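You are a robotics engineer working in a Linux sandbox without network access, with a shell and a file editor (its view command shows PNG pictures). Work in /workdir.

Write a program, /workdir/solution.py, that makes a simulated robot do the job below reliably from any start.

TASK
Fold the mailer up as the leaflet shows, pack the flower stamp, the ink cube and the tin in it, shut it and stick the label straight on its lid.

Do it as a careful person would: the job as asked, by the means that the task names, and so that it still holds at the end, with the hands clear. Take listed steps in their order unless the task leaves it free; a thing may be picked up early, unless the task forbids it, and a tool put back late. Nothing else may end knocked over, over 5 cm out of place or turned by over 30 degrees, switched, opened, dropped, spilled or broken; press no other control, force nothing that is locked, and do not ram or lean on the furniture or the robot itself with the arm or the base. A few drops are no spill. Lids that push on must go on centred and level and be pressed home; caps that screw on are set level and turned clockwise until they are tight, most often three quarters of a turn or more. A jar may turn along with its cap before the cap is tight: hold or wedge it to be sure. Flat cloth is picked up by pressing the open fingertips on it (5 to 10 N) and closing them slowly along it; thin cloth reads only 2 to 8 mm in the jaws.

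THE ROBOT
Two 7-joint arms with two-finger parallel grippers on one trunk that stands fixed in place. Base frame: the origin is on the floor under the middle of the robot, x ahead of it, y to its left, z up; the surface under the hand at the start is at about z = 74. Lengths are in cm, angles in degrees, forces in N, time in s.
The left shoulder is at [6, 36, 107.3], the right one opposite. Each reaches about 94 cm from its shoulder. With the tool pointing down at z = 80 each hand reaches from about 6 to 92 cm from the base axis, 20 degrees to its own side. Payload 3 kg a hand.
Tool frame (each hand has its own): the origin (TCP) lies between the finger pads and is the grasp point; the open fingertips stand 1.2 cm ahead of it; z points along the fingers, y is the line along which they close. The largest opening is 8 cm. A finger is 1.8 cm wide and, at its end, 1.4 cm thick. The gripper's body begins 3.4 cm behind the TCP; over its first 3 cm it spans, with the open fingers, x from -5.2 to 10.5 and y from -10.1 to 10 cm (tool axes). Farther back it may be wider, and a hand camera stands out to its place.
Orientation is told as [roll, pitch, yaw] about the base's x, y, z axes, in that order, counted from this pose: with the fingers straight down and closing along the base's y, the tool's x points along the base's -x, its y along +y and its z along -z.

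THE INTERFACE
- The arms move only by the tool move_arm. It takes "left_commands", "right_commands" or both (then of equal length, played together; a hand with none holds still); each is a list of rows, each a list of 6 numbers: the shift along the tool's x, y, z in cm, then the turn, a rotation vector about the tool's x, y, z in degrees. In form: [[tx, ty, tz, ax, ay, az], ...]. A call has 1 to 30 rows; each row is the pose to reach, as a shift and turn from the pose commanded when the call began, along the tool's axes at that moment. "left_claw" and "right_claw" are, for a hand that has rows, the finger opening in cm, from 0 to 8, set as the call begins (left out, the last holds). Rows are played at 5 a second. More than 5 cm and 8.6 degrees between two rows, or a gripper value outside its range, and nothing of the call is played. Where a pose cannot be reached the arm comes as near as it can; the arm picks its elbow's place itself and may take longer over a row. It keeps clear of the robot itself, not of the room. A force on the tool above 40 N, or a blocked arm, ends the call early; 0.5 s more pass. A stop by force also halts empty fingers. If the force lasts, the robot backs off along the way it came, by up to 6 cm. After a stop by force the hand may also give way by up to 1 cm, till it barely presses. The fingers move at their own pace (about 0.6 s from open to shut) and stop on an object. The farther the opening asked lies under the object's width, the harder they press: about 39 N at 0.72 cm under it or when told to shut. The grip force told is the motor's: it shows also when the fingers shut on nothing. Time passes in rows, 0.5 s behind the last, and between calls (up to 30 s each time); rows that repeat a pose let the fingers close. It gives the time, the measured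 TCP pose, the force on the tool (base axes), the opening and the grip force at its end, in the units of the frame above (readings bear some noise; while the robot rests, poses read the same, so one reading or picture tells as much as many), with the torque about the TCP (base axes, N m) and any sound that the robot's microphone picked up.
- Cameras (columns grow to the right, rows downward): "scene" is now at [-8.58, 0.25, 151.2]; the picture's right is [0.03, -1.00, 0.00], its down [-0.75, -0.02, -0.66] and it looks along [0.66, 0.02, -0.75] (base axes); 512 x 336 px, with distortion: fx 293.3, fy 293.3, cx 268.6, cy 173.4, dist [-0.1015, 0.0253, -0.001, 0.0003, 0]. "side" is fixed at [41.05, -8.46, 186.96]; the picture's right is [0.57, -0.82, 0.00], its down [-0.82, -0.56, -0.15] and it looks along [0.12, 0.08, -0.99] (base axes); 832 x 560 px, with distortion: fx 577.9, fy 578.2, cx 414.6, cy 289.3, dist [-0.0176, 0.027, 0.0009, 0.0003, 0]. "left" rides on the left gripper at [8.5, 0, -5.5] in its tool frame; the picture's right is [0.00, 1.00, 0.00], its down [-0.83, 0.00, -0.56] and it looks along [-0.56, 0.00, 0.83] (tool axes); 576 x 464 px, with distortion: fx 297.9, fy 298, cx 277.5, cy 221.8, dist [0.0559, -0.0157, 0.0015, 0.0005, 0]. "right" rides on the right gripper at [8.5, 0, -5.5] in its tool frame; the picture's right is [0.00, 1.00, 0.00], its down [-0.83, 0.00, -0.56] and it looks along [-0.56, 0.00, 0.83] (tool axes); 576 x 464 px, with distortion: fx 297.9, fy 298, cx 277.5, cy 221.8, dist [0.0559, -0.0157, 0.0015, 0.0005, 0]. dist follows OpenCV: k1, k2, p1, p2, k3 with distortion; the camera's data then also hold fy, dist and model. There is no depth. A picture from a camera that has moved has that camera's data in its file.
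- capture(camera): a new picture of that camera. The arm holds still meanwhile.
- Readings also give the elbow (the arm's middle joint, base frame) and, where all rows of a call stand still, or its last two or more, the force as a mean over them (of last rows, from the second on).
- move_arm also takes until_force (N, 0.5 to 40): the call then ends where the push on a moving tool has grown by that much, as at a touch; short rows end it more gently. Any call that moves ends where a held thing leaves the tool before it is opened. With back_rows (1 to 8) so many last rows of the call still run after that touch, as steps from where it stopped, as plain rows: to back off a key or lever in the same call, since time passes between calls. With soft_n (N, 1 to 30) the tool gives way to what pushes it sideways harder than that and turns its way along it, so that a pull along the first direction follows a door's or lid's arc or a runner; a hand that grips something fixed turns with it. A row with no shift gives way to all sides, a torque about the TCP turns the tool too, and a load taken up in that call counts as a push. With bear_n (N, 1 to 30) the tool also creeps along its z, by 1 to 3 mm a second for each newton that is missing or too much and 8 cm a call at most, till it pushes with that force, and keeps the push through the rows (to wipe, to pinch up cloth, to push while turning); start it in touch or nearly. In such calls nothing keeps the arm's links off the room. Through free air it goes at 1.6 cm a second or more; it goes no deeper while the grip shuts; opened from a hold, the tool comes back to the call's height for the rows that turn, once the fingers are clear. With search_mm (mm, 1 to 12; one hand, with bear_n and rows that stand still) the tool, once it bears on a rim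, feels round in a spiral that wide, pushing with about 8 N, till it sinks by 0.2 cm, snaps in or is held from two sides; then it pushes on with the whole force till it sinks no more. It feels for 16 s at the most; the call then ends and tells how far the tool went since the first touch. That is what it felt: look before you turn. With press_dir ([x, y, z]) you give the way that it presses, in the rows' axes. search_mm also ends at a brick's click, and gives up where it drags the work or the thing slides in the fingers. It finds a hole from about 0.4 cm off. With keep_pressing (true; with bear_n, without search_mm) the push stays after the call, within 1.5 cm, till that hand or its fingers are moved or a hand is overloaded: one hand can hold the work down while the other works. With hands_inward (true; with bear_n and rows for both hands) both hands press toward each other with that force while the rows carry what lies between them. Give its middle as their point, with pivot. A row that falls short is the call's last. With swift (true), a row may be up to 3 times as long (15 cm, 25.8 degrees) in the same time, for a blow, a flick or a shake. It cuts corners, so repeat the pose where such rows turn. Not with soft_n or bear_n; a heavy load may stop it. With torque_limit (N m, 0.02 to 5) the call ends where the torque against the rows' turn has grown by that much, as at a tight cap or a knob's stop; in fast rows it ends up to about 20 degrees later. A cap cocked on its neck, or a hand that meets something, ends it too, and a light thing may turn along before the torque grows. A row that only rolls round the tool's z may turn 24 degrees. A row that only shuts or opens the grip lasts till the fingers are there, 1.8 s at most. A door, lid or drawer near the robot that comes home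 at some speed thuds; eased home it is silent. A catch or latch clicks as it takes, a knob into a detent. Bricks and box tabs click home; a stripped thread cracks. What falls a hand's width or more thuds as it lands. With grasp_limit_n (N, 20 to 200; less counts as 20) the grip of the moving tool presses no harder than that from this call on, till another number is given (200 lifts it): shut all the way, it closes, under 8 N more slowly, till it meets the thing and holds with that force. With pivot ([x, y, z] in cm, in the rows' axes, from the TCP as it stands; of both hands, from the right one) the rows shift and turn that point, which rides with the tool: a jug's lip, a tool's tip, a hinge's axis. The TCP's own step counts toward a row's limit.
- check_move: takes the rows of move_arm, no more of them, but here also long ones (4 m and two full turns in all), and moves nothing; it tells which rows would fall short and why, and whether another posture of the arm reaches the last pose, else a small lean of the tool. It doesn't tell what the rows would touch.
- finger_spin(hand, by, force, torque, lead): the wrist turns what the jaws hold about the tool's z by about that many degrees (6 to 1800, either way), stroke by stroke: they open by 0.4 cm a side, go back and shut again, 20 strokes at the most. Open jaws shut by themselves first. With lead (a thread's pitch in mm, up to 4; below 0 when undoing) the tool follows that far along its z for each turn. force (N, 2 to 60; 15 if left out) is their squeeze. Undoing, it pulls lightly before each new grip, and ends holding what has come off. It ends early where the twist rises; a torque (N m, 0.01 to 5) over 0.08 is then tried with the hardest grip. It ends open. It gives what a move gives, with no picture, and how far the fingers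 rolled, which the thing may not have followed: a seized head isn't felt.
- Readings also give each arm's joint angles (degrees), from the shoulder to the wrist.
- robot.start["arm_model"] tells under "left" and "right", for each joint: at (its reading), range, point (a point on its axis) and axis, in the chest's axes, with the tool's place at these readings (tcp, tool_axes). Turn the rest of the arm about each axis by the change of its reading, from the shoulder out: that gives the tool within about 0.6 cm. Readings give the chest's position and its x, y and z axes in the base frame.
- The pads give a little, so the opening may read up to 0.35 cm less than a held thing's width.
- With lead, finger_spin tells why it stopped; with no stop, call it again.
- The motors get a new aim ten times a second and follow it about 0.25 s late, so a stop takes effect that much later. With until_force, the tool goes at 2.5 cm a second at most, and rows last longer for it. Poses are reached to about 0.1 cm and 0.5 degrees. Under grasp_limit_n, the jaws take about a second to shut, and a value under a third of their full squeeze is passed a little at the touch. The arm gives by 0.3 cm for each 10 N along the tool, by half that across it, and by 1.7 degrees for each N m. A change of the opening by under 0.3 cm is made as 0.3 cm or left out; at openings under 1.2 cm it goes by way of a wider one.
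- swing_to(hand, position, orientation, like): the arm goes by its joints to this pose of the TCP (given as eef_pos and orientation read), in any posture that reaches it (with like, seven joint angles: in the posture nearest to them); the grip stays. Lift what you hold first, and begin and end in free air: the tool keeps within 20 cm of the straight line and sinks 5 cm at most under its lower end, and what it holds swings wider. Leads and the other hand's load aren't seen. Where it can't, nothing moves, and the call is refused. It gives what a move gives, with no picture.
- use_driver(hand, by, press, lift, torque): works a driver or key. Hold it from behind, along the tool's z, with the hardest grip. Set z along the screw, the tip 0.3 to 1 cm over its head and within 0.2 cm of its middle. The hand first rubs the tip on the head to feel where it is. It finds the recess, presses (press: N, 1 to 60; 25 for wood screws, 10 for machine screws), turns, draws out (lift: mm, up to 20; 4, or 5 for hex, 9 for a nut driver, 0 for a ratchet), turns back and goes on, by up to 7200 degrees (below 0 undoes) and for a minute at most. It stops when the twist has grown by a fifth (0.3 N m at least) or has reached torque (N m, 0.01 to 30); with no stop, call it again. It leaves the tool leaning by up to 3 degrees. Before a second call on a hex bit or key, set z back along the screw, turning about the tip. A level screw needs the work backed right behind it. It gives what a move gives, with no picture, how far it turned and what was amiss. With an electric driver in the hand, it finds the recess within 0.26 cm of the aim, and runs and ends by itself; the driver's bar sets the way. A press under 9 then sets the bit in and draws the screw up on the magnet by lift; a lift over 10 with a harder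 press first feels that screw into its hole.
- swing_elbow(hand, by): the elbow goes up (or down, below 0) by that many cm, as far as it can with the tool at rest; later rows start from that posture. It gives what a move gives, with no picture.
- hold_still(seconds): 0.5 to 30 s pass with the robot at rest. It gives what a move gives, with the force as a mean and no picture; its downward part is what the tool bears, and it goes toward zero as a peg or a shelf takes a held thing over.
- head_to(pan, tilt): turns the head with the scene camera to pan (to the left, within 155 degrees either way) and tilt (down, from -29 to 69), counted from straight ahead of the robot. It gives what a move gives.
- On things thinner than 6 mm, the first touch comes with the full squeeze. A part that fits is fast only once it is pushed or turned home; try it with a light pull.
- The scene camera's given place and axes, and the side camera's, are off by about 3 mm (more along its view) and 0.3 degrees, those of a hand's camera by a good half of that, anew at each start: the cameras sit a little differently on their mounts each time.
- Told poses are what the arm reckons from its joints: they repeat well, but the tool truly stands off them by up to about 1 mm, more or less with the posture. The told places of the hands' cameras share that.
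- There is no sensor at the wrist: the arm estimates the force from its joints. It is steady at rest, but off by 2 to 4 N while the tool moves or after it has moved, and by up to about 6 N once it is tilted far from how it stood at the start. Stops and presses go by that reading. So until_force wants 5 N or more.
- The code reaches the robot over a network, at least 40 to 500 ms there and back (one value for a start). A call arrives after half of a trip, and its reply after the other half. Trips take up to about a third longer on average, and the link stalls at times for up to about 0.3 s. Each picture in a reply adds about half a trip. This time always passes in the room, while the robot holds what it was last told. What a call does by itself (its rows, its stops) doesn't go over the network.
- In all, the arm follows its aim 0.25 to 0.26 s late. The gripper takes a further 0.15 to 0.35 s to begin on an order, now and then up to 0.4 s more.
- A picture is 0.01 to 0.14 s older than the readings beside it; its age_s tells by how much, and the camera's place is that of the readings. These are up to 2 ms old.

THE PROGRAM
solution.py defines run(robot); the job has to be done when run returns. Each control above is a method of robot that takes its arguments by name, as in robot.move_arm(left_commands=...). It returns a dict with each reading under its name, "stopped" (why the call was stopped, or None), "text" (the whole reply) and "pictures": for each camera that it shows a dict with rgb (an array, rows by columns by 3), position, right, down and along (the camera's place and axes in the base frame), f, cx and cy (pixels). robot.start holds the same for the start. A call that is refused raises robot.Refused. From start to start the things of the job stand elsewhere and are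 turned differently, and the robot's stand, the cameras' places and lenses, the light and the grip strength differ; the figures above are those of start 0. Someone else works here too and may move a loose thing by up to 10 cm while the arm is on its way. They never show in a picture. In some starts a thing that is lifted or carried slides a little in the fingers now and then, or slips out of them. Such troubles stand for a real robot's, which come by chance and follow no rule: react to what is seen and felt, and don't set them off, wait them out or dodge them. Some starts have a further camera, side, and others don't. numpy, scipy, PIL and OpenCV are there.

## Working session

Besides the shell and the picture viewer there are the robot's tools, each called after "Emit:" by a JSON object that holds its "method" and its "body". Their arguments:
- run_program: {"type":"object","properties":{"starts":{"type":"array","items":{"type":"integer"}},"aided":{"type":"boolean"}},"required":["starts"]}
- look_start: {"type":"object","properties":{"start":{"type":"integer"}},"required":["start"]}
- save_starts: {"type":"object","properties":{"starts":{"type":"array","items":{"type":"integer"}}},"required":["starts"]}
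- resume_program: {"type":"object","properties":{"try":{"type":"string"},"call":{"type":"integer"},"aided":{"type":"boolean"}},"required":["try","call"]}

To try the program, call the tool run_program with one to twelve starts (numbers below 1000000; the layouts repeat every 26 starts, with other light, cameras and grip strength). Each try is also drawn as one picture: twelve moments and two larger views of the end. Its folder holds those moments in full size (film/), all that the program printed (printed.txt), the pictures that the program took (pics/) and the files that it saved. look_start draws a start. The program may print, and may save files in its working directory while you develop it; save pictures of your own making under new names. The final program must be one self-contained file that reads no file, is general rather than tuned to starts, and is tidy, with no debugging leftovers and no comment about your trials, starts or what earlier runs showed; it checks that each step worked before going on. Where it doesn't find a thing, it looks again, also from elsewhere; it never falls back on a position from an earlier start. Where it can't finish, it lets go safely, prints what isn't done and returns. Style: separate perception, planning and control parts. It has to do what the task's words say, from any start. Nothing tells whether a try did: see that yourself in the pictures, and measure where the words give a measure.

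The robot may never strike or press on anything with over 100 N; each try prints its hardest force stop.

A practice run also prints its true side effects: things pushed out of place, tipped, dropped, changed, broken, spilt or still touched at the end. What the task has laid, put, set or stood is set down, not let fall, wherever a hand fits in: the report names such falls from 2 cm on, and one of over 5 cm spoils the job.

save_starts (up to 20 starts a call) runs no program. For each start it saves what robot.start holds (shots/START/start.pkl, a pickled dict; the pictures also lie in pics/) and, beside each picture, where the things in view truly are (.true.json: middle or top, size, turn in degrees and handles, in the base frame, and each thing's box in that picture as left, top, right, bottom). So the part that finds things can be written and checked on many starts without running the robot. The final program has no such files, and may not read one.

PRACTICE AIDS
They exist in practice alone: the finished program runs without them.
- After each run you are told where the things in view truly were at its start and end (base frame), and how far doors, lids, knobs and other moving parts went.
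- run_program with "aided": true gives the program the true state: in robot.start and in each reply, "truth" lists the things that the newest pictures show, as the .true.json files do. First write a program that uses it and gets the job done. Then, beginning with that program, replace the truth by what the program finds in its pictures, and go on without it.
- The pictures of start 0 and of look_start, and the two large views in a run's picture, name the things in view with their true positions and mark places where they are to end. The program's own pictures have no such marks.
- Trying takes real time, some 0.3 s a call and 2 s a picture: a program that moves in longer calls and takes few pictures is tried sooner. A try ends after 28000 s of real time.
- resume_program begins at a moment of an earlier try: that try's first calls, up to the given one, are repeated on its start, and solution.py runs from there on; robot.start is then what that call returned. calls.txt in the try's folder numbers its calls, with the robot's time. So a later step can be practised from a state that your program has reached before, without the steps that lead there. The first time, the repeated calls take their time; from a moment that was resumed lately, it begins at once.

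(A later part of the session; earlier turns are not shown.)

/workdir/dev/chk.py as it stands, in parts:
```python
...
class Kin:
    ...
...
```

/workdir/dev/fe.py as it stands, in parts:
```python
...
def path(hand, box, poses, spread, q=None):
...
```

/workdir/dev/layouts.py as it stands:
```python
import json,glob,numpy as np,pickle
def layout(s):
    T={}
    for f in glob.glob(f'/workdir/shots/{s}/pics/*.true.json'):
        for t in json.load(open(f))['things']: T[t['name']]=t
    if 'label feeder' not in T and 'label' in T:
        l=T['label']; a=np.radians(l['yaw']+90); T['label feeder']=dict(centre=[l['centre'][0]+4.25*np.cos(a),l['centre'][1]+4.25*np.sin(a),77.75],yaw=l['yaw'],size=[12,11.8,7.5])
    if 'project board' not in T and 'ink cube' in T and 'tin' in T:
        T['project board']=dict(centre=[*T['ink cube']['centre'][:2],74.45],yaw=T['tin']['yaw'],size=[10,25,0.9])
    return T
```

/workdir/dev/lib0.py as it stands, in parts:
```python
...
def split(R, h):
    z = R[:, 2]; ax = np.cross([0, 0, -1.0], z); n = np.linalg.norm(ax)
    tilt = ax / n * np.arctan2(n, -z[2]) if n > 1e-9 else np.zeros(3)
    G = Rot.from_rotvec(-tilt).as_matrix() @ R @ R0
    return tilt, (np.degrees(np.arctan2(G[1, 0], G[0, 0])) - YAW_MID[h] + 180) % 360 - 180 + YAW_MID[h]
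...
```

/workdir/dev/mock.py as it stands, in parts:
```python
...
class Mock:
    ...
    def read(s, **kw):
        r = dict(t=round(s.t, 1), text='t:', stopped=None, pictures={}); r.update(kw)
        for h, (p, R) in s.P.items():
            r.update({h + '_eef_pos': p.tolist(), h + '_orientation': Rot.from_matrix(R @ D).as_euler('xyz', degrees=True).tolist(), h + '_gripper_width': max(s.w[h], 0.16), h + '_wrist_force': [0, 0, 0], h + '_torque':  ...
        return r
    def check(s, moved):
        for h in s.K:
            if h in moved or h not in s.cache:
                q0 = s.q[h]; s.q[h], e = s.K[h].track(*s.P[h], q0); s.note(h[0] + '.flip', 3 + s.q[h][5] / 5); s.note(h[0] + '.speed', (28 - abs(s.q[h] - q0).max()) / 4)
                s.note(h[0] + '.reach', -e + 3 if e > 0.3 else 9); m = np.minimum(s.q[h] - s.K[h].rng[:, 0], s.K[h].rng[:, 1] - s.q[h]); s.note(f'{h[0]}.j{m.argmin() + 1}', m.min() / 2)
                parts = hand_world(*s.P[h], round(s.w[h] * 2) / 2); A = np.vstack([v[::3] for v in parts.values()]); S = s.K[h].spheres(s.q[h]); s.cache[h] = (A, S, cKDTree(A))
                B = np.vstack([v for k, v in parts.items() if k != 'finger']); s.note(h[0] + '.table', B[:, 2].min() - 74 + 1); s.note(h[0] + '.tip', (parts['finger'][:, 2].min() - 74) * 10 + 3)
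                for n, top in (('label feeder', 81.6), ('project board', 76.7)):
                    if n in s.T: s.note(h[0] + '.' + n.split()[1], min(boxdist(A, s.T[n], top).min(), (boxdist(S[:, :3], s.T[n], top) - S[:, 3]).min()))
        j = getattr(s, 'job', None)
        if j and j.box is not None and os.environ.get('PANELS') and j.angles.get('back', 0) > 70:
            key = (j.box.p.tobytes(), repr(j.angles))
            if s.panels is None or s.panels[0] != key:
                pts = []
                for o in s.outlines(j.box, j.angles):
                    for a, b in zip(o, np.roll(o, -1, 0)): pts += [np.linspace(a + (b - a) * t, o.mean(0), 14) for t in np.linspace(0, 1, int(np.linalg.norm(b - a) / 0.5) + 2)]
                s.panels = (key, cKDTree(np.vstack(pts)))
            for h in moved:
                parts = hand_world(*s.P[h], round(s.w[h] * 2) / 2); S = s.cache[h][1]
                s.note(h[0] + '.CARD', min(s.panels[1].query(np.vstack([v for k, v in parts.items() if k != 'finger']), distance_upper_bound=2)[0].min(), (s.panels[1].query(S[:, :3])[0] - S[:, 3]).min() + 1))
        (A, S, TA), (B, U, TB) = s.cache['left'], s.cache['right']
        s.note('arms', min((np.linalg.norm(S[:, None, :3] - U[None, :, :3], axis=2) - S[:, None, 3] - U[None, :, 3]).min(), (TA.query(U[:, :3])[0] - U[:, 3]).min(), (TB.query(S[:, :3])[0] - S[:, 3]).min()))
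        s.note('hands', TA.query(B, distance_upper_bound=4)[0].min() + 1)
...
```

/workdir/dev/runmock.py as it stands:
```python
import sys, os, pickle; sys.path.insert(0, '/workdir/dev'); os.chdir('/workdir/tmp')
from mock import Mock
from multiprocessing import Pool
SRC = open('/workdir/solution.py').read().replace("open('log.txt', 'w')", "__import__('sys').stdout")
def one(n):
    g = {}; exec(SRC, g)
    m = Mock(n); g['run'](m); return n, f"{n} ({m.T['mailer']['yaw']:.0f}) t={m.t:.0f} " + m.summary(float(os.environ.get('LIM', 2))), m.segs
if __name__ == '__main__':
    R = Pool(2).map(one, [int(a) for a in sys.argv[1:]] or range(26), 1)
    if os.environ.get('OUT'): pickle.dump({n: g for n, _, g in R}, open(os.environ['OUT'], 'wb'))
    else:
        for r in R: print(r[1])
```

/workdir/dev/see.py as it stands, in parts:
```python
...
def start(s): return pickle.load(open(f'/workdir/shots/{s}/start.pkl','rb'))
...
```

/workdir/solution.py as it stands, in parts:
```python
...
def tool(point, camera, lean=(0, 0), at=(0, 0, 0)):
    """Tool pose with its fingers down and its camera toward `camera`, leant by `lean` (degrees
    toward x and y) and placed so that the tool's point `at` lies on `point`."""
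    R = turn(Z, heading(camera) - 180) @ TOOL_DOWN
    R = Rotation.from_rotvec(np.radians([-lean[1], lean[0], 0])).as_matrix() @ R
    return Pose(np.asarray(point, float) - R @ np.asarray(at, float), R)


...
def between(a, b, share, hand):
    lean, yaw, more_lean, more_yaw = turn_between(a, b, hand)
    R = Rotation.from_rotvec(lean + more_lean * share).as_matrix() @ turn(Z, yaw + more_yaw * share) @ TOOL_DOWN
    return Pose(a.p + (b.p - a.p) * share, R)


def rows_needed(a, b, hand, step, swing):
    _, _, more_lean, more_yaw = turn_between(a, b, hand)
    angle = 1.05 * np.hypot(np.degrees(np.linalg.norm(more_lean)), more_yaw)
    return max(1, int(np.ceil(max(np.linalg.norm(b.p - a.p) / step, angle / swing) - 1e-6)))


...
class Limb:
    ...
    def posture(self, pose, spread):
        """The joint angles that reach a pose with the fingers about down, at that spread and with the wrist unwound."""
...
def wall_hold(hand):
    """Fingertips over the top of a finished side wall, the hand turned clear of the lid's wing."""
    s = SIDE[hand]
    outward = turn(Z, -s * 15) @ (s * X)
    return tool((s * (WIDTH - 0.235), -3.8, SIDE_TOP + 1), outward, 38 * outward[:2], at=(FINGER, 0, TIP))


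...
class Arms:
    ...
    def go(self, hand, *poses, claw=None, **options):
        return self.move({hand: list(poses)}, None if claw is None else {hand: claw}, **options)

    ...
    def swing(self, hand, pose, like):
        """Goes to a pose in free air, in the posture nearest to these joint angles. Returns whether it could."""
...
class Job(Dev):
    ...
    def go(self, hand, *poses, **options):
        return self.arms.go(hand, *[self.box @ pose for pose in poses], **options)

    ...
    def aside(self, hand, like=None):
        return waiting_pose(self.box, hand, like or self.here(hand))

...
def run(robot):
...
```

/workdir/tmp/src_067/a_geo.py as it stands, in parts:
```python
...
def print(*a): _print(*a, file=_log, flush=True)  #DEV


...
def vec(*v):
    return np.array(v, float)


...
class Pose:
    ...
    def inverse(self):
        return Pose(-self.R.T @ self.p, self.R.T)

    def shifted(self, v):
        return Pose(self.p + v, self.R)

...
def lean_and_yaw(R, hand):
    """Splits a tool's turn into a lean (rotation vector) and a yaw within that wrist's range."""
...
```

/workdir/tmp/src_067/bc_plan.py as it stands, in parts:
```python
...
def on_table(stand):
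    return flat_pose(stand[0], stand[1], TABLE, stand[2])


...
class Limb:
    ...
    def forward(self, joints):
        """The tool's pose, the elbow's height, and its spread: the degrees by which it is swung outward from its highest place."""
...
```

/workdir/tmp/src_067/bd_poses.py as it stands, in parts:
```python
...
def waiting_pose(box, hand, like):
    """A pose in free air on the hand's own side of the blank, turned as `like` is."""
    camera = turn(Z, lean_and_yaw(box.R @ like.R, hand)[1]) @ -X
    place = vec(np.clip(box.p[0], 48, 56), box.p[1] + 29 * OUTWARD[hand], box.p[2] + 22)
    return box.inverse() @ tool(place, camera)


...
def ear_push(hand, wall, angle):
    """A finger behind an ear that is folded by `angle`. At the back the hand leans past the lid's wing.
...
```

```bash
cd /workdir; grep -E "at back ear|deep back ear|back ear back|deep back:|at front ear|deep front ear" runs/067_start{97,91,52,56,61,76}/log.txt | sed -E 's/^runs\/067_start([0-9]+)\/log.txt:([0-9]+) ([a-z ]+):.*\| ([lr]) p.*q=(.*)/\1 \2 \3 \4 \5/' ; cat dev/chk.py | head -60
```

```text
runs/067_start97/log.txt:208 to deep back: (42.5,-1.3,0.1 -89 0) F=85 B=51
97 228 deep back r [-32  64  68 126 -74  58 -97]
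97 255 at back ear l [-59  74  61 138 -98  31 -16]
97 267 deep back ear l [ -40   80   71  132 -108   57   77]
97 269 back ear back l [ -59   78   61  142 -102   29   16]
runs/067_start91/log.txt:181 to deep back: (43.5,6.6,0.1 -88 0) F=86 B=52
91 201 deep back r [-18  65  64 114 -69  58 -98]
91 227 at back ear l [-72  73  61 141 -94  31 -28]
91 239 deep back ear l [ -53   77   70  139 -108   53   73]
91 242 back ear back l [-72  74  59 146 -95  27   3]
91 256 at front ear l [ 26  15   3 164  -5  -8  75]
91 268 deep front ear l [-10  27  38 149 -17   5  53]
91 419 at back ear r [ -50   75   62  138 -113   34   10]
91 430 deep back ear r [ -27   80   72  128 -109   60   93]
91 433 back ear back r [ -44   75   61  139 -119   28   49]
runs/067_start52/log.txt:186 to deep back: (47.9,-2.8,0.1 -88 0) F=86 B=51
52 209 deep back r [ -32   65   66  119  -71   59 -106]
52 239 at back ear l [-54  77  62 129 -93  32 -19]
52 252 deep back ear l [ -34   76   69  123 -102   51   74]
52 254 back ear back l [-53  78  61 133 -95  27  13]
52 268 at front ear l [ 32  21   3 148 -14   1  91]
52 280 deep front ear l [  4  34  32 132 -14  12  57]
52 450 at back ear r [-51  73  61 130 -91  28 -20]
52 462 deep back ear r [-31  71  66 124 -99  47  76]
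52 465 back ear back r [-49  73  60 134 -93  23  13]
52 479 at front ear r [ 35  21   2 149 -14   1  90]
52 491 deep front ear r [  6  33  32 133 -14  12  57]
runs/067_start56/log.txt:191 to deep back: (46.6,-9.5,0.1 -88 0) F=87 B=52
56 214 deep back r [ -41   60   65  128  -72   55 -108]
56 243 at back ear l [-44  77  63 126 -96  33 -11]
56 255 deep back ear l [ -24   80   70  116 -102   55   77]
56 258 back ear back l [ -43   81   63  129 -100   30   22]
56 271 at front ear l [ 39  24   4 142 -17   5  99]
56 283 deep front ear l [ 13  37  31 125 -15  15  63]
56 501 at back ear r [-52  69  58 131 -86  25 -24]
56 514 deep back ear r [-29  62  61 124 -94  37  74]
56 516 back ear back r [-49  67  57 135 -86  18   8]
56 532 at front ear r [ 31  20   4 151 -11   0  85]
56 543 deep front ear r [  2  33  34 135 -12  12  53]
runs/067_start61/log.txt:189 to deep back: (46.2,1.6,0.1 -88 0) F=87 B=51 Lfe=-4
61 209 deep back r [ -26   66   66  116  -72   60 -103]
61 233 at back ear l [-63  76  62 135 -93  32 -23]
61 245 deep back ear l [ -42   76   69  130 -104   51   74]
61 247 back ear back l [-62  77  61 139 -94  28   8]
61 262 at front ear l [ 29  18   3 155 -13  -2  86]
61 274 deep front ear l [ -3  31  35 139 -16  10  55]
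61 425 at back ear r [-38  70  59 125 -93  26  -9]
61 437 deep back ear r [-18  71  64 115 -96  46  79]
61 439 back ear back r [-36  72  59 128 -96  22  26]
61 453 at front ear r [ 41  25   4 141 -19   5 101]
61 464 deep front ear r [ 16  37  29 124 -16  15  65]
runs/067_start76/log.txt:188 to deep back: (46.0,-13.1,0.1 -89 0) F=84 B=51
76 207 deep back r [ -45   52   63  133  -68   49 -112]
76 234 at back ear l [-40  81  64 123 -99  35  -7]
76 245 deep back ear l [ -18   80   70  112 -101   55   79]
76 248 back ear back l [ -37   81   63  126 -101   29   27]
76 260 at front ear l [ 42  26   4 138 -14   7 100]
76 271 deep front ear l [ 19  39  28 121 -13  16  64]
76 409 at back ear r [-53  68  58 131 -85  24 -26]
76 420 deep back ear r [-30  60  60 126 -93  36  74]
76 423 back ear back r [-50  66  56 136 -84  16   5]
76 436 at front ear r [ 30  20   4 152 -10   0  83]
76 448 deep front ear r [  1  32  33 136 -12  11  52]
"""offline checker: hand / arm geometry against the mailer"""
import itertools, pickle, os
import numpy as np, cv2
from scipy.spatial.transform import Rotation as Rot
from scipy.spatial import cKDTree
def _boxpts(x, y, z, d=0.4):
    g = [np.linspace(a, b, max(2, int(abs(b - a) / d) + 2)) for a, b in (x, y, z)]
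    P = np.array(np.meshgrid(*g, indexing='ij')).reshape(3, -1).T
    on = np.zeros(len(P), bool)
    for k, (a, b) in enumerate((x, y, z)): on |= (P[:, k] == a) | (P[:, k] == b)
    return P[on]
def hand_parts(w):
    F = []
    for s in (1, -1):
        p = _boxpts((-.9, .9), (0, 1), (-3.4, 1.2), 0.2); p[:, 1] *= np.interp(p[:, 2], [-3.4, -2.2, -0.3, 1.2], [2.6, 2.6, 1.5, 1.4]); p[:, 0] *= np.interp(p[:, 2], [-3.4, -0.3, 1.2], [1.17, 1.0, 1.0]); p[:, 1] = s * (p[:, 1] + w / 2); F.append(p)
    B = _boxpts((-1, 1), (-10.1, 10.1), (-10.5, -3.4), 0.2); B[:, 0] *= np.interp(abs(B[:, 1]), [0, 3, 10.1], [3.15, 3.1, 2.1]) * np.interp(B[:, 2], [-7, -3.4], [1, 0.7])
    C = _boxpts((-1.1, 1.1), (-1.8, 1.8), (-1.1, 1.1)) @ Rot.from_euler('y', -34, degrees=True).as_matrix().T + [9.3, 0, -6.7]
    C = np.vstack([C, np.linspace([3, 0, -9.6], [8.5, 0, -7.3], 10)])
    a = np.linspace(0, 6.28, 40); FL = np.array([[4.5 * np.cos(t), 4.5 * np.sin(t), z] for t in a for z in np.arange(-26, -10.5, 0.7)])
    return dict(finger=np.vstack(F), body=B[::3], block=_boxpts((-5.2, -3), (-2.2, 2.2), (-7.9, -3.8)), cam=C, flange=FL, plug=_boxpts((-1, 1), (-10, -4), (-12.6, -10.5)))
_HP = {}
def hand_world(p, R, w):
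    if w not in _HP: _HP[w] = hand_parts(w)
    return {k: v @ R.T + p for k, v in _HP[w].items()}
def poly_dist(P, poly):
    o = poly[0]; n = np.cross(poly[1] - o, poly[-1] - o); n /= np.linalg.norm(n); u = (poly[1] - o) / np.linalg.norm(poly[1] - o); v = np.cross(n, u)
    q = np.column_stack([(P - o) @ u, (P - o) @ v]); h = (P - o) @ n; V = np.column_stack([(poly - o) @ u, (poly - o) @ v])
    d = np.full(len(P), 1e9); inside = np.zeros(len(P), bool)
    for a, b in zip(V, np.roll(V, -1, 0)):
        t = np.clip((q - a) @ (b - a) / ((b - a) @ (b - a)), 0, 1); d = np.minimum(d, np.linalg.norm(q - a - t[:, None] * (b - a), axis=1))
        with np.errstate(all='ignore'): inside ^= ((a[1] > q[:, 1]) != (b[1] > q[:, 1])) & (q[:, 0] < (b[0] - a[0]) * (q[:, 1] - a[1]) / (b[1] - a[1]) + a[0])
    d[inside] = 0
    return np.hypot(d, h).min() - 0.075
class Kin:
    def __init__(s, m):
        s.at = np.array(m['at']); s.rng = np.array(m['range']); s.pt = np.array(m['point']) + [0, 0, 107.3]; s.ax = np.array(m['axis']); s.ax /= np.linalg.norm(s.ax, axis=1)[:, None]
        s.side = -np.sign(s.pt[0][1]) * np.sign(s.ax[5][1]); s.tcp = np.array(m['tcp']) + [0, 0, 107.3]; s.R = np.array(m['tool_axes']).T
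    def fk(s, q):
        R = np.eye(3); t = np.zeros(3); pts = []; axs = []
        for p, a, d in zip(s.pt, s.ax, np.radians(q - s.at)):
            pts.append(R @ p + t); axs.append(R @ a)
            K = np.array([[0, -a[2], a[1]], [a[2], 0, -a[0]], [-a[1], a[0], 0]]); r = np.eye(3) + np.sin(d) * K + (1 - np.cos(d)) * K @ K
            t = R @ (p - r @ p) + t; R = R @ r
        return R @ s.tcp + t, R @ s.R, np.array(pts), np.array(axs)
    def ik(s, p, R, q, it=60):
        q = np.array(q, float); mid = getattr(s, 'home', np.array([0, 0, 0, 110, 0, 70, -45.])); wt = np.array([.3, .3, 1, .3, .5, .5, .05])
        for i in range(it):
            p0, R0_, pts, axs = s.fk(q)
            e = np.r_[p - p0, 30 * Rot.from_matrix(R @ R0_.T).as_rotvec()]
            J = np.vstack([np.cross(axs, p0 - pts).T, 30 * axs.T]); Ji = J.T @ np.linalg.inv(J @ J.T + 2 * np.eye(6))
            n = np.linalg.norm(e); dq = Ji @ (e * min(1, 8 / (n + 1e-9)))
            if i < it - 8: dq += (np.eye(7) - Ji @ J) @ (np.radians(mid - q) * wt * 0.3)
            q = np.clip(q + np.degrees(dq), s.rng[:, 0], s.rng[:, 1])
        return q, n
    def track(s, p, R, q):
        q = np.array(q, float)
        for i in range(25):
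            p0, R0_, pts, axs = s.fk(q)
            e = np.r_[p - p0, 30 * Rot.from_matrix(R @ R0_.T).as_rotvec()]; n = np.linalg.norm(e)
            if n < 0.02: break
```

```bash
cd /workdir; Q=1 OMP_NUM_THREADS=1 LIM=1.2 python3 dev/runmock.py 19 | grep -E "ear|t=" | cut -c1-400; python3 -c "
import pickle
s=pickle.load(open('shots/0/start.pkl','rb'))
print(s['arm_model']['left']['range']); print(s['arm_model']['right']['range'])
"; sed -n 100,125p runs/067_start97/calls.txt | cut -c1-200
```

```text
234 at back ear l [ -61   77   62  138 -100   33  -16] tilt 70
246 deep back ear l [ -41   85   72  133 -110   60   77] tilt 81
248 back ear back l [ -61   81   61  142 -103   32   16] tilt 76
261 at front ear l [ 39  17  -1 157 -25  -4 100] tilt -1
272 deep front ear l [ -1  32  37 141 -28   8  68] tilt 20
274 front ear back l [ 10  24  22 147 -31   3  80] tilt 9
404 at back ear r [-45  73  61 126 -91  29 -16] tilt 64
415 deep back ear r [-24  71  65 117 -96  46  75] tilt 63
418 back ear back r [-43  74  60 129 -93  24  17] tilt 65
430 at front ear r [ 37  23   3 144 -12   3  91] tilt 1
441 deep front ear r [ 11  36  30 127 -13  14  58] tilt 18
443 front ear back r [ 19  29  19 134 -15   9  69] tilt 10
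19 (-81) t=867 away:r.feeder 0.3; away:l.board 0.8; at back ear:l.board 0.9; front ear back:l.speed -2.8; free:l.board 1.0; swung:r.j4 0.8; laid:hands 1.0
[[-164.0, 164.0], [-99.0, 99.0], [-164.0, 164.0], [6.0, 174.0], [-164.0, 164.0], [-33.0, 179.0], [-209.0, 119.0]]
[[-164.0, 164.0], [-99.0, 99.0], [-164.0, 164.0], [6.0, 174.0], [-164.0, 164.0], [-33.0, 179.0], [-209.0, 119.0]]
100 238.7 s capture
101 242.1 s move_arm
102 243.4 s swing_elbow
103 245.6 s move_arm
104 248.6 s move_arm
105 250.1 s move_arm
106 251.5 s move_arm
107 253.6 s move_arm
108 254.9 s move_arm
109 260.0 s move_arm
110 266.7 s hold_still
111 269.2 s move_arm
112 273.4 s move_arm
113 274.8 s move_arm
114 275.6 s move_arm
115 276.6 s move_arm
```

```bash
cd /workdir; grep -E "wall held|wing done|wall taken|slid|wing 155" runs/067_start{52,56,76}/log.txt | sed -E 's/^runs\/067_start([0-9]+)\/log.txt:([0-9]+) ([a-z0-9 ]+):.*\| ([lr]) p.*q=(.*)/\1 \2 \3 \4 \5/'; sed -n 60,90p dev/chk.py; sed -i "s/s.note(h\[0\] + '.flip', 3 + s.q\[h\]\[5\] \/ 5);/s.note(h[0] + '.flip', 3 + s.q[h][5] \/ 5); s.note(h[0] + '.wind', s.q[h][5] \/ 15 if abs(s.q[h][4]) > 40 else 9);/" dev/mock.py; OMP_NUM_THREADS=1 LIM=1.2 python3 dev/runmock.py | python3 -c "
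import sys,re
for l in sys.stdin: print(l.split()[0], '; '.join(x.strip() for x in l.split(';') if 'wind' in x)[-300:])"
```

```text
52 427 wall taken l [-32  55  65 128 -72  51  83]
52 433 slid l [-96  52 102 144 -57  66  45]
52 444 wall held l [ -73   83   64  149 -111   32    4]
52 701 wall held l [ -72   80   63  148 -112   30    6]
52 725 wing 155 r [ 23  26   0 129 104  67 -65]
56 476 wall taken l [-25  66  69 121 -78  61  89]
56 483 slid l [-91  61 101 144 -63  73  52]
56 495 wall held l [ -64   77   64  144 -111   26   10]
56 659 wall taken r [-38  63  70 129 -80  59  82]
56 666 slid r [-95  61 102 143 -63  73  45]
56 762 wall taken r [-49  60  70 134 -80  56  76]
56 768 slid r [-85  60 101 143 -63  73  56]
56 781 wall held l [ -67   83   65  145 -111   32    7]
56 805 wing 155 r [ 20  25   0 130 102  68 -65]
56 814 wing done r [  5 -10   6 148   1  41  11]
56 836 wall held r [ -58   77   64  142 -115   26   18]
56 861 wing 155 l [ 16  24  -1 132  98  70 -66]
56 871 wing done l [  1 -11   5 149   1  41   5]
56 890 wall held r [ -57   73   63  141 -115   23   21]
runs/067_start76/log.txt:27 board slid [0.  3.8 0. ]: (54.5,-13.1,0.1 -32 0)  | l p=[-27.59  22.89   2.11] F=[ 0.6 -2.3  8.9] w=6.0 H=19 q=[ 16  20   3 152  -9   6 -60]
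76 388 wall taken l [-17  61  65 118 -73  57  90]
76 394 slid l [-90  54 102 144 -59  68  51]
76 404 wall held l [ -65   83   65  144 -112   32    8]
76 548 wall taken r [-39  63  70 130 -79  59  82]
76 553 slid r [-89  60  99 140 -62  73  48]
76 630 wall taken r [-44  62  70 129 -78  58  76]
76 635 slid r [-87  60 101 143 -62  73  54]
76 647 wall held l [ -63   79   64  144 -112   28   11]
76 668 wing 155 r [ 19  25   0 131 101  69 -65]
76 676 wing done r [  4 -10   6 148   1  41   9]
76 695 wall held r [ -60   77   64  143 -114   26   16]
76 719 wing 155 l [ 17  24   0 132  99  69 -66]
76 727 wing done l [  2 -11   6 149   1  41   6]
76 742 wall held r [ -59   73   63  143 -111   23   14]
            if n < 0.02: break
            J = np.vstack([np.cross(axs, p0 - pts).T, 30 * axs.T]); e = e * min(1, 2 / n)
            for _ in range(3):
                dq = np.degrees(J.T @ np.linalg.solve(J @ J.T + 0.5 * np.eye(6), e)); out = (q + dq < s.rng[:, 0]) | (q + dq > s.rng[:, 1])
                if not out.any(): break
                J[:, out] = 0
            q = np.clip(q + dq, s.rng[:, 0], s.rng[:, 1])
        return q, n
    def tilt(s, q):
        pts = s.fk(q)[2]; a = pts[4] - pts[0]; a /= np.linalg.norm(a); up = np.array([0, 0, 1.]) - a[2] * a; up /= np.linalg.norm(up); e = pts[3] - pts[0]
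        return np.degrees(np.arctan2(e @ np.cross(up, a) * np.sign(pts[0][1]), e @ up))
    def spheres(s, q):
        p, R, pts, axs = s.fk(q); top = p - R[:, 2] * 20.7
        seg = [(pts[1], pts[2], 7), (pts[2], pts[3], 7), (pts[3], pts[4], 6.5), (pts[4], top, 5.5), (pts[4], pts[4] + axs[5] * s.side * 8, 5), (pts[4] + axs[5] * s.side * 8, pts[4] + axs[5] * s.side * 8 + (pts[3] - pts[4]) * 0.4, 3.5)]
        return np.vstack([np.column_stack([np.linspace(a, b, 12), np.full(12, r)]) for a, b, r in seg])
_S = pickle.load(open('/workdir/shots/4/start.pkl', 'rb'))
KIN = {h: Kin(_S['arm_model'][h]) for h in ('left', 'right')}
MA = np.array([[0, 1., 0], [-1, 0, 0], [0, 0, 1]])
def report(tag, hands, polys, centres=((40, 0), (56, -8)), lim=1.0, Q={}):
    """hands: {side: (p, R, w)} in the mailer frame"""
    out = []; H = {h: hand_world(*v) for h, v in hands.items()}
    for h, parts in H.items():
        for k, P in parts.items():
            if P[:, 2].min() < lim: out.append(f'{h[0]}.{k}|table {P[:, 2].min():.2f}')
            for n, poly in polys.items():
                d = poly_dist(P, poly)
                if d < lim and not (k == 'finger' and d > 0.4): out.append(f'{h[0]}.{k}|{n} {d:.2f}')
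    A = {h: np.vstack(list(p.values())) for h, p in H.items()}
    if len(A) == 2: out.append(f"hands {cKDTree(A['left']).query(A['right'])[0].min():.1f}")
    for c in centres:
        c = np.array([*c, 74.]); S = {}; txt = []
0 
1 
2 2 (-80) t=814 pinched:r.wind 1.0; shut:r.wind 1.0
3 3 (-177) t=843 pinched:r.wind 1.0; shut:r.wind 0.9; swung:r.wind 1.2
4 4 (-95) t=847 pinched:r.wind 0.7; shut:r.wind 0.7; swung:r.wind 0.9
5 
6 6 (-91) t=830 pinched:r.wind 1.2
7 
8 
9 
10 10 (-77) t=824 pinched:l.wind 0.9; shut:l.wind 1.1; swung:l.wind 0.8; at label:l.wind 0.9
11 
12 
13 13 (-105) t=850 back ear back:l.wind -0.5; at front ear:l.wind -0.5; pinched:l.wind 1.2; drawn:l.wind 0.8
14 
15 15 (-69) t=816 pinched:r.wind 1.0; shut:r.wind 1.0
16 16 (-102) t=858 back ear back:l.wind -0.3; at front ear:l.wind -0.3; drawn:l.wind 0.9
17 
18 
19 19 (-81) t=867 pinched:r.wind 0.8; shut:r.wind 0.5; swung:r.wind 0.9
20 
21 
22 
23 back ear back:l.wind -0.4; at front ear:l.wind -0.3; drawn:l.wind 0.9
24 
25 25 (-84) t=815 pinched:r.wind 1.1; shut:r.wind 1.0
```

```bash
cd /workdir; cat dev/fe.py | head -40; grep -E "back ear back" runs/067_start97/log.txt; cat src/z_run.py; cat build
```

```text
import sys, os, pickle; sys.path.insert(0, '/workdir/dev'); os.chdir('/workdir/tmp')
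from chk import Kin
from arms import gap
exec(open('/workdir/solution.py').read().replace("open('log.txt', 'w')", "__import__('sys').stdout"))
st = pickle.load(open('/workdir/shots/4/start.pkl', 'rb')); K = {h: Kin(st['arm_model'][h]) for h in OUTWARD}; L = {h: Limb(st, h) for h in OUTWARD}
def path(hand, box, poses, spread, q=None):
    if q is None: q = L[hand].posture(box @ poses[0], spread)
    Q = []; now = box @ poses[0]
    for P in poses:
        P = box @ P; n = rows_needed(now, P, hand, 1.5, 8)
        for i in range(n):
            r = between(now, P, (i + 1) / n, hand); q, e = K[hand].track(r.p, r.R, q); Q.append(q)
        now = P
    return np.array(Q)
if __name__ == '__main__':
  for hand, stands in (('left', [(41.5, 8, -90), (42, -7, -102), (47, 0, -90), (44, -11, -90)]), ('right', [(41, 12, -90), (45, 16, -90), (47, 0, -90), (44, -8, -90)])):
    for spread in (-15, 0, 15, 30, 40):
        out = []
        for s in stands:
            box = on_table(s); front = ear_push(hand, 'front', -16); o = OTHER[hand]
            Q = path(hand, box, [front.shifted(8 * Z), front] + [ear_push(hand, 'front', a) for a in (*steps(-16, 153, 11), *steps(153, 66, 14))], spread)
            qo = L[o].posture(box @ (flap_hold(o) if hand == 'left' else wall_hold(o)), 60)
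            g = min(gap(K, *((q, qo) if hand == 'left' else (qo, q)))[0][0] for q in Q[::3])
            out.append(f"j5 {Q[:, 4].min():.0f}..{Q[:, 4].max():.0f} j6 {Q[:, 5].min():.0f} j7 {Q[:, 6].max():.0f} v{abs(np.diff(Q, axis=0)).max():.0f} g{g:.1f}")
        print(hand, spread, ' | '.join(out))
269 back ear back: f~81 b~70 (42.4,-1.3,0.1 -89 0) Lbe=88 | l p=[-10.16  -0.26   4.13] F=[ 2.5 -1.   0.7] w=6.03 H=20 q=[ -59   78   61  142 -102   29   16]


def run(robot):
    job = Job(robot)
    if job.mock(): robot.job, robot.outlines = job, mailer_outlines
    try:
        stages = STAGES[None]
        m = robot.T['mailer'] if job.mock() else things(robot.start).get('mailer')
        for n, c in CENTRES.items():
            if m and np.hypot(*np.subtract(m['centre'][:2], c[:2])) < 0.3 and abs(m['yaw'] - c[2]) < 2: stages = STAGES.get(n, stages)
        for stage in stages:
            job.mock() or print('==', stage[:30], 'call', job.arms.calls)
            job.mock() or job.save(stage)
            exec(stage[1:], globals(), dict(job=job)) if stage[0] == '!' else eval('job.' + stage + ('' if stage.endswith(')') else '()'))
    except Exception:
        job.report()
    job.mock() or print('== end call', job.arms.calls)
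#!/usr/bin/env python3
import sys; sys.path.insert(0, '/workdir/dev')
from layouts import layout
S = {None: []}; keys = [None]
for a in sys.argv[1:]:
    if a[0] == '<':
        run, call = a[1:].split(':'); st = [x for x in map(eval, open(f'/workdir/runs/{run}/states.txt')) if x[0] == int(call)][-1]
        S[None].append(f'!job.restore({st[0]}, {st[2]})')
    elif a[0] == '@': keys = [int(n) for n in a[1:].split(',')]
    else:
        for k in keys: S.setdefault(k, []).extend("survey clear_board raise_front place_blank raise_back stand_walls fold_side('left') move_box('left',job.room.places()[1]) fold_side('right') pack move_box('right',job.room.places()[1]) fold_wing('right') fold_wing('left') shut_lid stick_label".split() if a == 'all' else [a])
C = {n: [*layout(n)['mailer']['centre'][:2], layout(n)['mailer']['yaw']] for n in S if n is not None}
open('/workdir/solution.py', 'w').write(''.join(open(f'/workdir/src/{f}.py').read() for f in 'a_geo b_blank bb_see bc_plan bd_poses c_ctrl d_truth e_job z_run'.split()) + f'STAGES = {S}\nCENTRES = {C}\n')
```

```bash
cd /workdir; cat > tmp/t1.py <<'E'
exec(open('/workdir/dev/fe.py').read().split("if __name__")[0])
box = on_table((42.4,-1.3,-89)); hand='left'; s=-1
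e = ear_push(hand,'back',66)
front = ear_push(hand,'front',-16)
Q = path(hand, box, [e]+[e.shifted(vec(s * x, y, z)) for x, y, z in ((2, -1, 5), (2, -6, 8), (16, -6, 14))]+[waiting_pose(box,hand,front)], 0, [-59,78,61,142,-102,29,16])
for q in Q[::2]: print(np.int32(q), round(K[hand].tilt(q)))
q=[-71, 20, 72, 140, -163, -32, 118]
P=box.inverse()@L[hand].forward(q)[0]; print(P.p, lean_and_yaw(box.R@P.R,hand), K[hand].tilt(np.array(q)), e.p, lean_and_yaw(box.R@e.R,hand), lean_and_yaw(box.R@front.R,hand))
E
python3 tmp/t1.py
```

```text
[ -59   78   60  142 -103   29   17] 72
[-62  75  63 145 -99  29  16] 71
[-66  72  67 149 -94  29  14] 70
[-69  70  69 153 -95  30  16] 69
[-72  69  72 157 -96  30  19] 69
[-79  67  74 161 -90  30  12] 68
[-87  66  77 164 -84  31   4] 68
[-95  67  80 166 -78  34  -3] 69
[-103   69   84  168  -72   38  -10] 71
[-110   71   87  170  -66   43  -17] 73
[-112   71   91  169  -62   46  -12] 71
[-109   66   95  166  -59   46    2] 66
[-106   61   99  162  -56   46   16] 60
[-104   55  102  159  -52   47   29] 55
[-102   49  104  156  -49   48   42] 49
[-100   43  106  153  -45   49   54] 43
[-99  37 107 149 -42  50  66] 37
[-98  30 108 146 -38  51  78] 30
[-26.67  -3.62  18.56] (array([-0.49, -0.05,  0.  ]), np.float64(-47.121314001117355)) 19.03624912149246 [-10.12  -0.26   4.05] (array([-0.59, -0.04,  0.  ]), np.float64(-63.39999999999998)) (array([-0.1 , -0.11,  0.  ]), np.float64(39.0))
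```

```bash
cd /workdir; sed -i "s/s.note(h\[0\] + '.flip', 3 + s.q\[h\]\[5\] \/ 5);/s.note(h[0] + '.flip', 3 + s.q[h][5] \/ 5); s.note(h[0] + '.FOLD', (170 - s.q[h][3]) \/ 10);/" dev/mock.py; cat > dev/agg.py <<'E'
import sys,re,collections
A=collections.defaultdict(list)
for l in sys.stdin:
    m=re.match(r'(\d+) \((-?\d+)\) t=(\d+) ?(.*)',l)
    if not m: print(l[:250].rstrip()); continue
    for x in m.group(4).split(';'):
        if x.strip(): k,v=x.strip().rsplit(' ',1); A[k].append((float(v),m.group(1)))
pat=sys.argv[1] if len(sys.argv)>1 else ''
for k,v in sorted(A.items(), key=lambda kv: min(kv[1])):
    if re.search(pat,k): print(f'{k} ({len(v)}):', ' '.join(f'{n}:{x}' for x,n in sorted(v)[:6]))
E
OMP_NUM_THREADS=1 LIM=1.2 python3 dev/runmock.py > tmp/m.txt; python3 dev/agg.py 'FOLD|wind|flip|j[0-9]|reach' < tmp/m.txt
```

```text
back ear back:l.wind (3): 13:-0.5 23:-0.4 16:-0.3
at front ear:l.wind (3): 13:-0.5 16:-0.3 23:-0.3
back ear back:r.FOLD (21): 13:-0.4 3:0.5 15:0.6 4:0.6 5:0.6 10:0.7
drawn:l.FOLD (14): 13:-0.4 23:-0.2 9:-0.1 16:0.0 18:0.0 1:0.4
back ear back:l.FOLD (25): 13:-0.3 7:-0.3 19:-0.0 23:0.1 16:0.2 18:0.2
released:l.FOLD (21): 13:-0.2 23:0.1 9:0.2 18:0.3 12:0.4 16:0.4
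slid:l.FOLD (21): 13:-0.2 23:0.1 9:0.2 18:0.3 12:0.4 16:0.4
wing 155:l.FOLD (21): 13:-0.2 23:0.1 9:0.2 18:0.3 12:0.4 16:0.4
swung:r.FOLD (2): 19:-0.2 12:1.1
pinched:r.j7 (1): 12:0.0
to front:l.FOLD (3): 13:0.0 16:0.1 7:0.9
back ear back:r.j4 (1): 13:0.0
front over:l.FOLD (3): 16:0.0 13:0.1 7:0.9
shut:r.FOLD (2): 19:0.0 12:1.1
swung:r.j5 (1): 4:0.0
to pinch:r.j7 (1): 12:0.1
front ear back:l.FOLD (19): 13:0.2 19:0.3 7:0.3 23:0.6 16:0.7 9:0.7
lid 86:l.FOLD (10): 13:0.2 23:0.3 16:0.6 9:0.7 18:0.8 6:1.0
drawn:l.j4 (2): 13:0.2 23:0.8
back ear back:r.j7 (1): 13:0.3
opened:l.FOLD (12): 16:0.3 1:0.6 2:0.9 0:1.0 18:1.0 9:1.0
pinched:r.FOLD (1): 19:0.3
at label:r.FOLD (1): 19:0.3
to deep front:r.FOLD (11): 24:0.3 5:0.4 8:0.6 4:0.7 3:0.8 18:0.9
deep front:r.FOLD (9): 24:0.3 5:0.4 8:0.6 4:0.7 3:0.8 18:1.0
back ear back:l.j4 (2): 13:0.4 7:0.5
front over:r.j7 (1): 23:0.4
front ear back:r.FOLD (12): 13:0.5 3:0.9 15:1.0 4:1.0 10:1.1 11:1.1
shut:r.wind (6): 19:0.5 4:0.7 3:0.9 15:1.0 2:1.0 25:1.0
front over:r.FOLD (2): 19:0.5 14:0.9
on lid:l.FOLD (4): 13:0.6 23:0.7 16:0.9 9:1.2
drawn:r.FOLD (11): 15:0.6 3:0.6 4:0.6 11:0.8 25:0.8 5:0.8
to tin:l.FOLD (3): 19:0.6 9:0.6 16:0.7
to front:r.FOLD (2): 19:0.6 14:0.8
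placed:r.FOLD (7): 24:0.6 5:0.6 8:0.8 3:1.0 4:1.0 18:1.1
down:r.FOLD (10): 24:0.6 5:0.6 8:0.7 18:1.0 19:1.0 3:1.0
gripped:l.FOLD (5): 19:0.7 9:0.8 16:1.0 13:1.1 14:1.1
pinched:r.wind (7): 4:0.7 19:0.8 15:1.0 2:1.0 3:1.0 25:1.1
swung:l.wind (1): 10:0.8
at front ear:l.FOLD (4): 13:0.8 7:0.8 16:1.0 23:1.0
to flower stamp:l.FOLD (2): 13:0.8 14:0.8
drawn:l.wind (3): 13:0.8 16:0.9 23:0.9
hover:l.FOLD (5): 19:0.8 9:0.8 13:1.1 14:1.1 16:1.1
swung:r.j4 (1): 19:0.8
at label:r.j5 (1): 4:0.8
pinched:l.wind (2): 10:0.9 13:1.2
at label:l.wind (1): 10:0.9
64:l.FOLD (2): 13:0.9 16:0.9
wall taken:l.FOLD (2): 13:0.9 23:1.1
slid:l.j4 (1): 13:0.9
wing 155:l.j4 (1): 13:0.9
board slid [-3.29  1.9   0.  ]:l.FOLD (1): 16:0.9
swung:r.wind (3): 19:0.9 4:0.9 3:1.2
board slid [-1.3   3.57  0.  ]:l.FOLD (1): 23:0.9
pinched:r.j5 (1): 4:0.9
released:l.j4 (1): 13:1.0
at front ear:r.j7 (1): 13:1.0
pinned:l.FOLD (3): 13:1.0 23:1.0 16:1.1
shut:l.wind (1): 10:1.1
to ink cube:l.FOLD (3): 16:1.1 19:1.1 9:1.1
:l.FOLD (4): 16:1.1 19:1.1 23:1.1 10:1.2
wing 155:r.FOLD (2): 3:1.1 13:1.2
wing done:r.FOLD (1): 3:1.1
beside:l.FOLD (2): 9:1.1 18:1.2
squeezed:l.FOLD (1): 13:1.2
edge beyond 0.05 floor 0.08:l.FOLD (1): 16:1.2
shut:r.j5 (1): 4:1.2
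```

```bash
cd /workdir; cat > dev/x1.py <<'E'
def X1(job):
    arms = job.arms; hand = 'left'; s = -1
    arms.go('right', tool((50, -50, 110), -Y))
    def trip(tag, box, poses):
        job.box = box
        arms.swing(hand, box @ job.aside(hand, poses[0]), arms.limbs[hand].posture(box @ job.aside(hand, poses[0]), 60))
        print(tag)
        for k, P in enumerate(poses):
            P = box @ P; a = arms.aim[hand]; n = rows_needed(a, P, hand, 4.5, 8)
            for i in range(n):
                t = arms.reading['t']
                try: arms.go(hand, between(a, P, (i + 1) / n, hand))
                except Trouble: return
                q = arms.reading[hand + '_joint angles']
                print(' ', k, np.int32(q), f"sp {arms.limbs[hand].forward(q)[2]:.0f} dt {arms.reading['t'] - t:.1f}")
    for x in (42.4, 45, 48):
        box = on_table((x, -1.3, -89)); e = ear_push(hand, 'back', 66).shifted(1.0 * Z)
        trip(f'ear {x}', box, [e.shifted(10 * Z), e] + [e.shifted(vec(s * x, y, z)) for x, y, z in ((2, -1, 5), (2, -6, 8), (16, -6, 14))] + [waiting_pose(box, hand, e)])
    for x in (45.8, 48):
        box = on_table((x, 4.1, -89)); h = wall_hold(hand)
        trip(f'wall {x}', box, [h.shifted(vec(-3, -3, 7)), h, h.shifted(2 * Z), h.shifted(vec(-4, -3, 7)), waiting_pose(box, hand, h)])
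E
./build '!exec(open("/dev/null").read())' >/dev/null; python3 - <<'E'
import subprocess
subprocess.run(['./build','!X1(job)'],cwd='/workdir')
open('/workdir/solution.py','a').write(open('/workdir/dev/x1.py').read())
E
cp -r src tmp/src_068
```

```text
(no output)
```

Emit:
{"method": "run_program", "body": {"starts": [0], "aided": true}}

```text
start 0: the program ran to its end; ended at 102 s after 81 calls; force stops 0; side effects: none; picture: runs/068_start0/film.png
truly, at the start (base frame, cm): mailer middle [57.5, -1.6, 74.1], turned -125.0 degrees; flower stamp middle [47.2, 45.4, 75.8], turned 29.0 degrees; mailer inside top [57.8, -1.8, 74.2], turned -125.0 degrees; ink cube middle [50.6, 37.9, 75.8], turned 19.0 degrees; tin middle [54.1, 30.3, 75.7], turned 25.0 degrees; label middle [63.3, -33.8, 81.5], turned -69.0 degrees; mailer right outer wall middle [50.8, -11.2, 74.1], turned to -0.0 degrees (shut 90.0, open 0.0); mailer right back ear middle [58.5, -15.6, 74.1], turned to 0.0 degrees (shut 90.0, open 0.0); mailer right wall top middle [48.9, -13.9, 74.1], turned to 0.0 degrees (shut 90.0, open 0.0); mailer right inner wall middle [47.1, -16.6, 74.1], turned to 0.0 degrees (shut 90.0, open 0.0); mailer back wall middle [64.9, -6.7, 74.1], turned to -0.0 degrees (shut 90.0, open 0.0); mailer right front ear middle [44.0, -5.6, 74.1], turned to -0.0 degrees (shut 90.0, open 0.0); mailer right lid wing middle [66.5, -20.1, 74.1], turned to 0.0 degrees (shut 90.0, open 0.0); project board middle [50.6, 37.9, 74.4], turned 25.0 degrees; mailer front wall middle [50.2, 3.5, 74.1], turned to 0.0 degrees (shut 90.0, open 0.0); mailer lid middle [72.1, -11.7, 74.1], turned to 0.0 degrees (shut 90.0, open 0.0)
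truly, at the end (base frame, cm): mailer middle [57.5, -1.6, 74.1], turned -125.0 degrees; flower stamp middle [47.2, 45.4, 75.8], turned 29.0 degrees; mailer inside top [57.8, -1.8, 74.2], turned -125.0 degrees; ink cube middle [50.6, 37.9, 75.8], turned 19.0 degrees; tin middle [54.1, 30.3, 75.7], turned 25.0 degrees; label middle [63.3, -33.8, 81.5], turned -69.0 degrees; project board middle [50.6, 37.9, 74.4], turned 25.0 degrees; mailer left front ear middle [56.5, 12.4, 74.1], turned to -0.0 degrees (shut 90.0, open 0.0); mailer left inner wall middle [67.9, 13.5, 74.1], turned to 0.0 degrees (shut 90.0, open 0.0); mailer left wall top middle [66.1, 10.8, 74.1], turned to 0.0 degrees (shut 90.0, open 0.0); mailer front wall middle [50.2, 3.5, 74.1], turned to 0.0 degrees (shut 90.0, open 0.0); mailer left outer wall middle [64.2, 8.0, 74.1], turned to -0.0 degrees (shut 90.0, open 0.0); dabber middle [69.5, -55.5, 77.4], turned 90.0 degrees; label feeder middle [67.3, -32.2, 77.7], turned -69.0 degrees; mailer left back ear middle [71.0, 2.4, 74.1], turned to 0.0 degrees (shut 90.0, open 0.0); paint middle [77.0, -60.5, 76.5], turned -90.0 degrees
truly, parts that move: mailer right outer wall turns from 90 (shut) to 0 (open) degrees: -0 at the start, -0 to -0 on the way, -0 at the end; mailer right back ear turns from 90 (shut) to 0 (open) degrees: 0 at the start, 0 to 0 on the way, 0 at the end; mailer right wall top turns from 90 (shut) to 0 (open) degrees: 0 at the start, 0 to 0 on the way, 0 at the end; mailer right inner wall turns from 90 (shut) to 0 (open) degrees: 0 at the start, 0 to 0 on the way, 0 at the end; mailer back wall turns from 90 (shut) to 0 (open) degrees: -0 at the start, -0 to -0 on the way, -0 at the end; mailer right front ear turns from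 90 (shut) to 0 (open) degrees: -0 at the start, -0 to -0 on the way, -0 at the end; mailer right lid wing turns from 90 (shut) to 0 (open) degrees: 0 at the start, 0 to 0 on the way, 0 at the end; mailer front wall turns from 90 (shut) to 0 (open) degrees: 0 at the start, 0 to 0 on the way, 0 at the end
```

```bash
cd /workdir; cut -c1-110 runs/068_start0/log.txt | head -120
```

```text
== !X1(job) call 0
   swung 7.0 l None [-86  58 101 143 -62  71  -8] [-87  57 101 143 -61  70  -9]
ear 42.4
  0 [-85  59  98 146 -61  63  -5] sp 60 dt 1.2
  0 [-81  62  95 148 -64  57  -1] sp 63 dt 1.1
  0 [-77  63  90 150 -68  48   2] sp 64 dt 1.1
  0 [-73  66  84 150 -74  40   6] sp 66 dt 1.2
  0 [-66  68  77 149 -83  32  13] sp 68 dt 1.1
  1 [-63  69  71 147 -89  28  14] sp 67 dt 1.1
  1 [-60  71  66 145 -95  27  17] sp 67 dt 1.3
  1 [ -57   73   60  142 -100   25   19] sp 67 dt 1.1
  2 [-61  71  64 146 -96  26  16] sp 67 dt 1.2
  2 [-66  68  68 150 -91  26  14] sp 65 dt 1.1
  3 [-68  66  70 154 -92  26  17] sp 65 dt 1.1
  3 [-71  64  74 158 -92  26  19] sp 64 dt 1.2
   >> 21.9 c15 ["left hand out of reach, approached as far as the arm can: row 1 (row 1: the arm would meet th
   swung 24.0 l None [-86  58 101 143 -62  71  -8] [-87  57 101 143 -60  70  -8]
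ear 45
  0 [-84  59  98 145 -62  63  -5] sp 60 dt 1.2
  0 [-80  62  94 146 -64  57  -2] sp 63 dt 1.1
  0 [-76  64  89 147 -67  49   0] sp 64 dt 1.1
  0 [-71  67  83 147 -73  41   4] sp 67 dt 1.2
  0 [-65  69  77 146 -79  33   9] sp 68 dt 1.1
  1 [-62  71  71 144 -85  30  10] sp 68 dt 1.1
  1 [-59  72  66 142 -90  28  12] sp 67 dt 1.3
  1 [-56  74  61 139 -95  26  13] sp 68 dt 1.1
  2 [-60  71  65 143 -91  27  12] sp 67 dt 1.2
  2 [-65  70  69 146 -87  28   9] sp 67 dt 1.1
  3 [-67  67  71 150 -88  28  12] sp 66 dt 1.1
  3 [-70  66  74 155 -89  28  15] sp 65 dt 1.2
  4 [-80  65  77 159 -81  30   5] sp 66 dt 1.2
  4 [-89  45  87 166 -46  15 -21] sp 46 dt 2.0
  4 [-101   50   93  168  -44   24  -27] sp 51 dt 1.1
  4 [-111   56   97  168  -43   33  -32] sp 56 dt 1.3
  5 [-109   52  101  164  -42   36  -28] sp 51 dt 1.2
  5 [-106   48  104  160  -42   40  -26] sp 47 dt 1.2
  5 [-103   43  106  155  -41   44  -24] sp 42 dt 1.1
  5 [-100   38  107  150  -41   48  -22] sp 37 dt 1.1
  5 [-96  33 106 145 -41  52 -22] sp 33 dt 1.3
   swung 51.1 l None [-86  58 101 143 -62  71  -8] [-87  57 101 143 -61  70  -8]
ear 48
  0 [-83  59  97 144 -62  63  -6] sp 60 dt 1.1
  0 [-79  61  93 144 -63  56  -3] sp 62 dt 1.2
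  0 [-74  64  88 144 -67  50   0] sp 65 dt 1.1
  0 [-69  67  82 143 -71  42   2] sp 67 dt 1.1
  0 [-63  71  77 141 -77  35   5] sp 70 dt 1.2
  1 [-60  72  72 140 -81  31   6] sp 69 dt 1.1
  1 [-58  74  67 138 -86  30   7] sp 69 dt 1.1
  1 [-55  75  62 135 -90  27   8] sp 68 dt 1.3
  2 [-59  73  66 139 -87  29   7] sp 68 dt 1.1
  2 [-63  71  69 142 -83  30   5] sp 68 dt 1.2
  3 [-66  69  71 146 -84  30   8] sp 67 dt 1.1
  3 [-69  67  74 151 -84  29  10] sp 66 dt 1.1
  4 [-78  68  77 154 -79  32   2] sp 68 dt 1.4
  4 [-87  68  81 157 -72  35  -5] sp 69 dt 1.1
  4 [-96  71  85 159 -67  41 -12] sp 72 dt 1.2
  4 [-104   73   89  160  -61   46  -19] sp 74 dt 1.1
  5 [-101   69   93  157  -61   50  -16] sp 70 dt 1.1
  5 [-98  65  97 154 -59  54 -14] sp 66 dt 1.3
  5 [-95  62  99 151 -59  58 -12] sp 62 dt 1.1
  5 [-92  57 101 147 -58  62 -11] sp 58 dt 1.1
  5 [-88  53 101 144 -58  66 -10] sp 54 dt 1.2
   swung 76.9 l None [-95  59 102 144 -61  71 -25] [-96  57 102 144 -60  70 -27]
wall 45.8
  0 [-96  61 100 149 -63  63 -23] sp 62 dt 1.1
  0 [-96  64  97 154 -66  55 -19] sp 64 dt 1.2
  0 [-95  65  92 158 -72  46 -15] sp 66 dt 1.1
  0 [-91  67  85 161 -81  37  -8] sp 68 dt 1.1
   >> 82.5 c65 ["left hand out of reach, approached as far as the arm can: row 1 (row 1: the arm would meet th
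   swung 84.5 l None [-95  59 102 144 -61  71 -25] [-95  58 102 144 -61  70 -26]
wall 48
  0 [-95  61 100 149 -62  63 -23] sp 61 dt 1.1
  0 [-95  64  97 153 -65  55 -20] sp 64 dt 1.3
  0 [-93  66  91 156 -71  47 -16] sp 67 dt 1.3
  0 [-89  67  85 158 -80  37 -10] sp 68 dt 1.3
  0 [-84  70  77 158 -92  28  -1] sp 70 dt 1.2
  1 [ -76   72   70  152 -100   27    3] sp 71 dt 1.1
  1 [ -70   76   65  146 -106   27    5] sp 73 dt 1.1
  2 [ -71   74   68  148 -103   28    4] sp 72 dt 1.1
  3 [-78  71  72 153 -97  27   1] sp 70 dt 1.2
  3 [-86  69  77 159 -91  28  -4] sp 69 dt 1.1
  4 [-91  66  85 159 -78  36 -12] sp 67 dt 1.1
  4 [-94  65  92 156 -70  46 -17] sp 65 dt 1.1
  4 [-96  62  97 153 -65  53 -21] sp 63 dt 1.2
  4 [-97  59 100 149 -61  61 -24] sp 60 dt 1.1
  4 [-96  55 102 145 -59  68 -27] sp 56 dt 1.1
== end call 81
```

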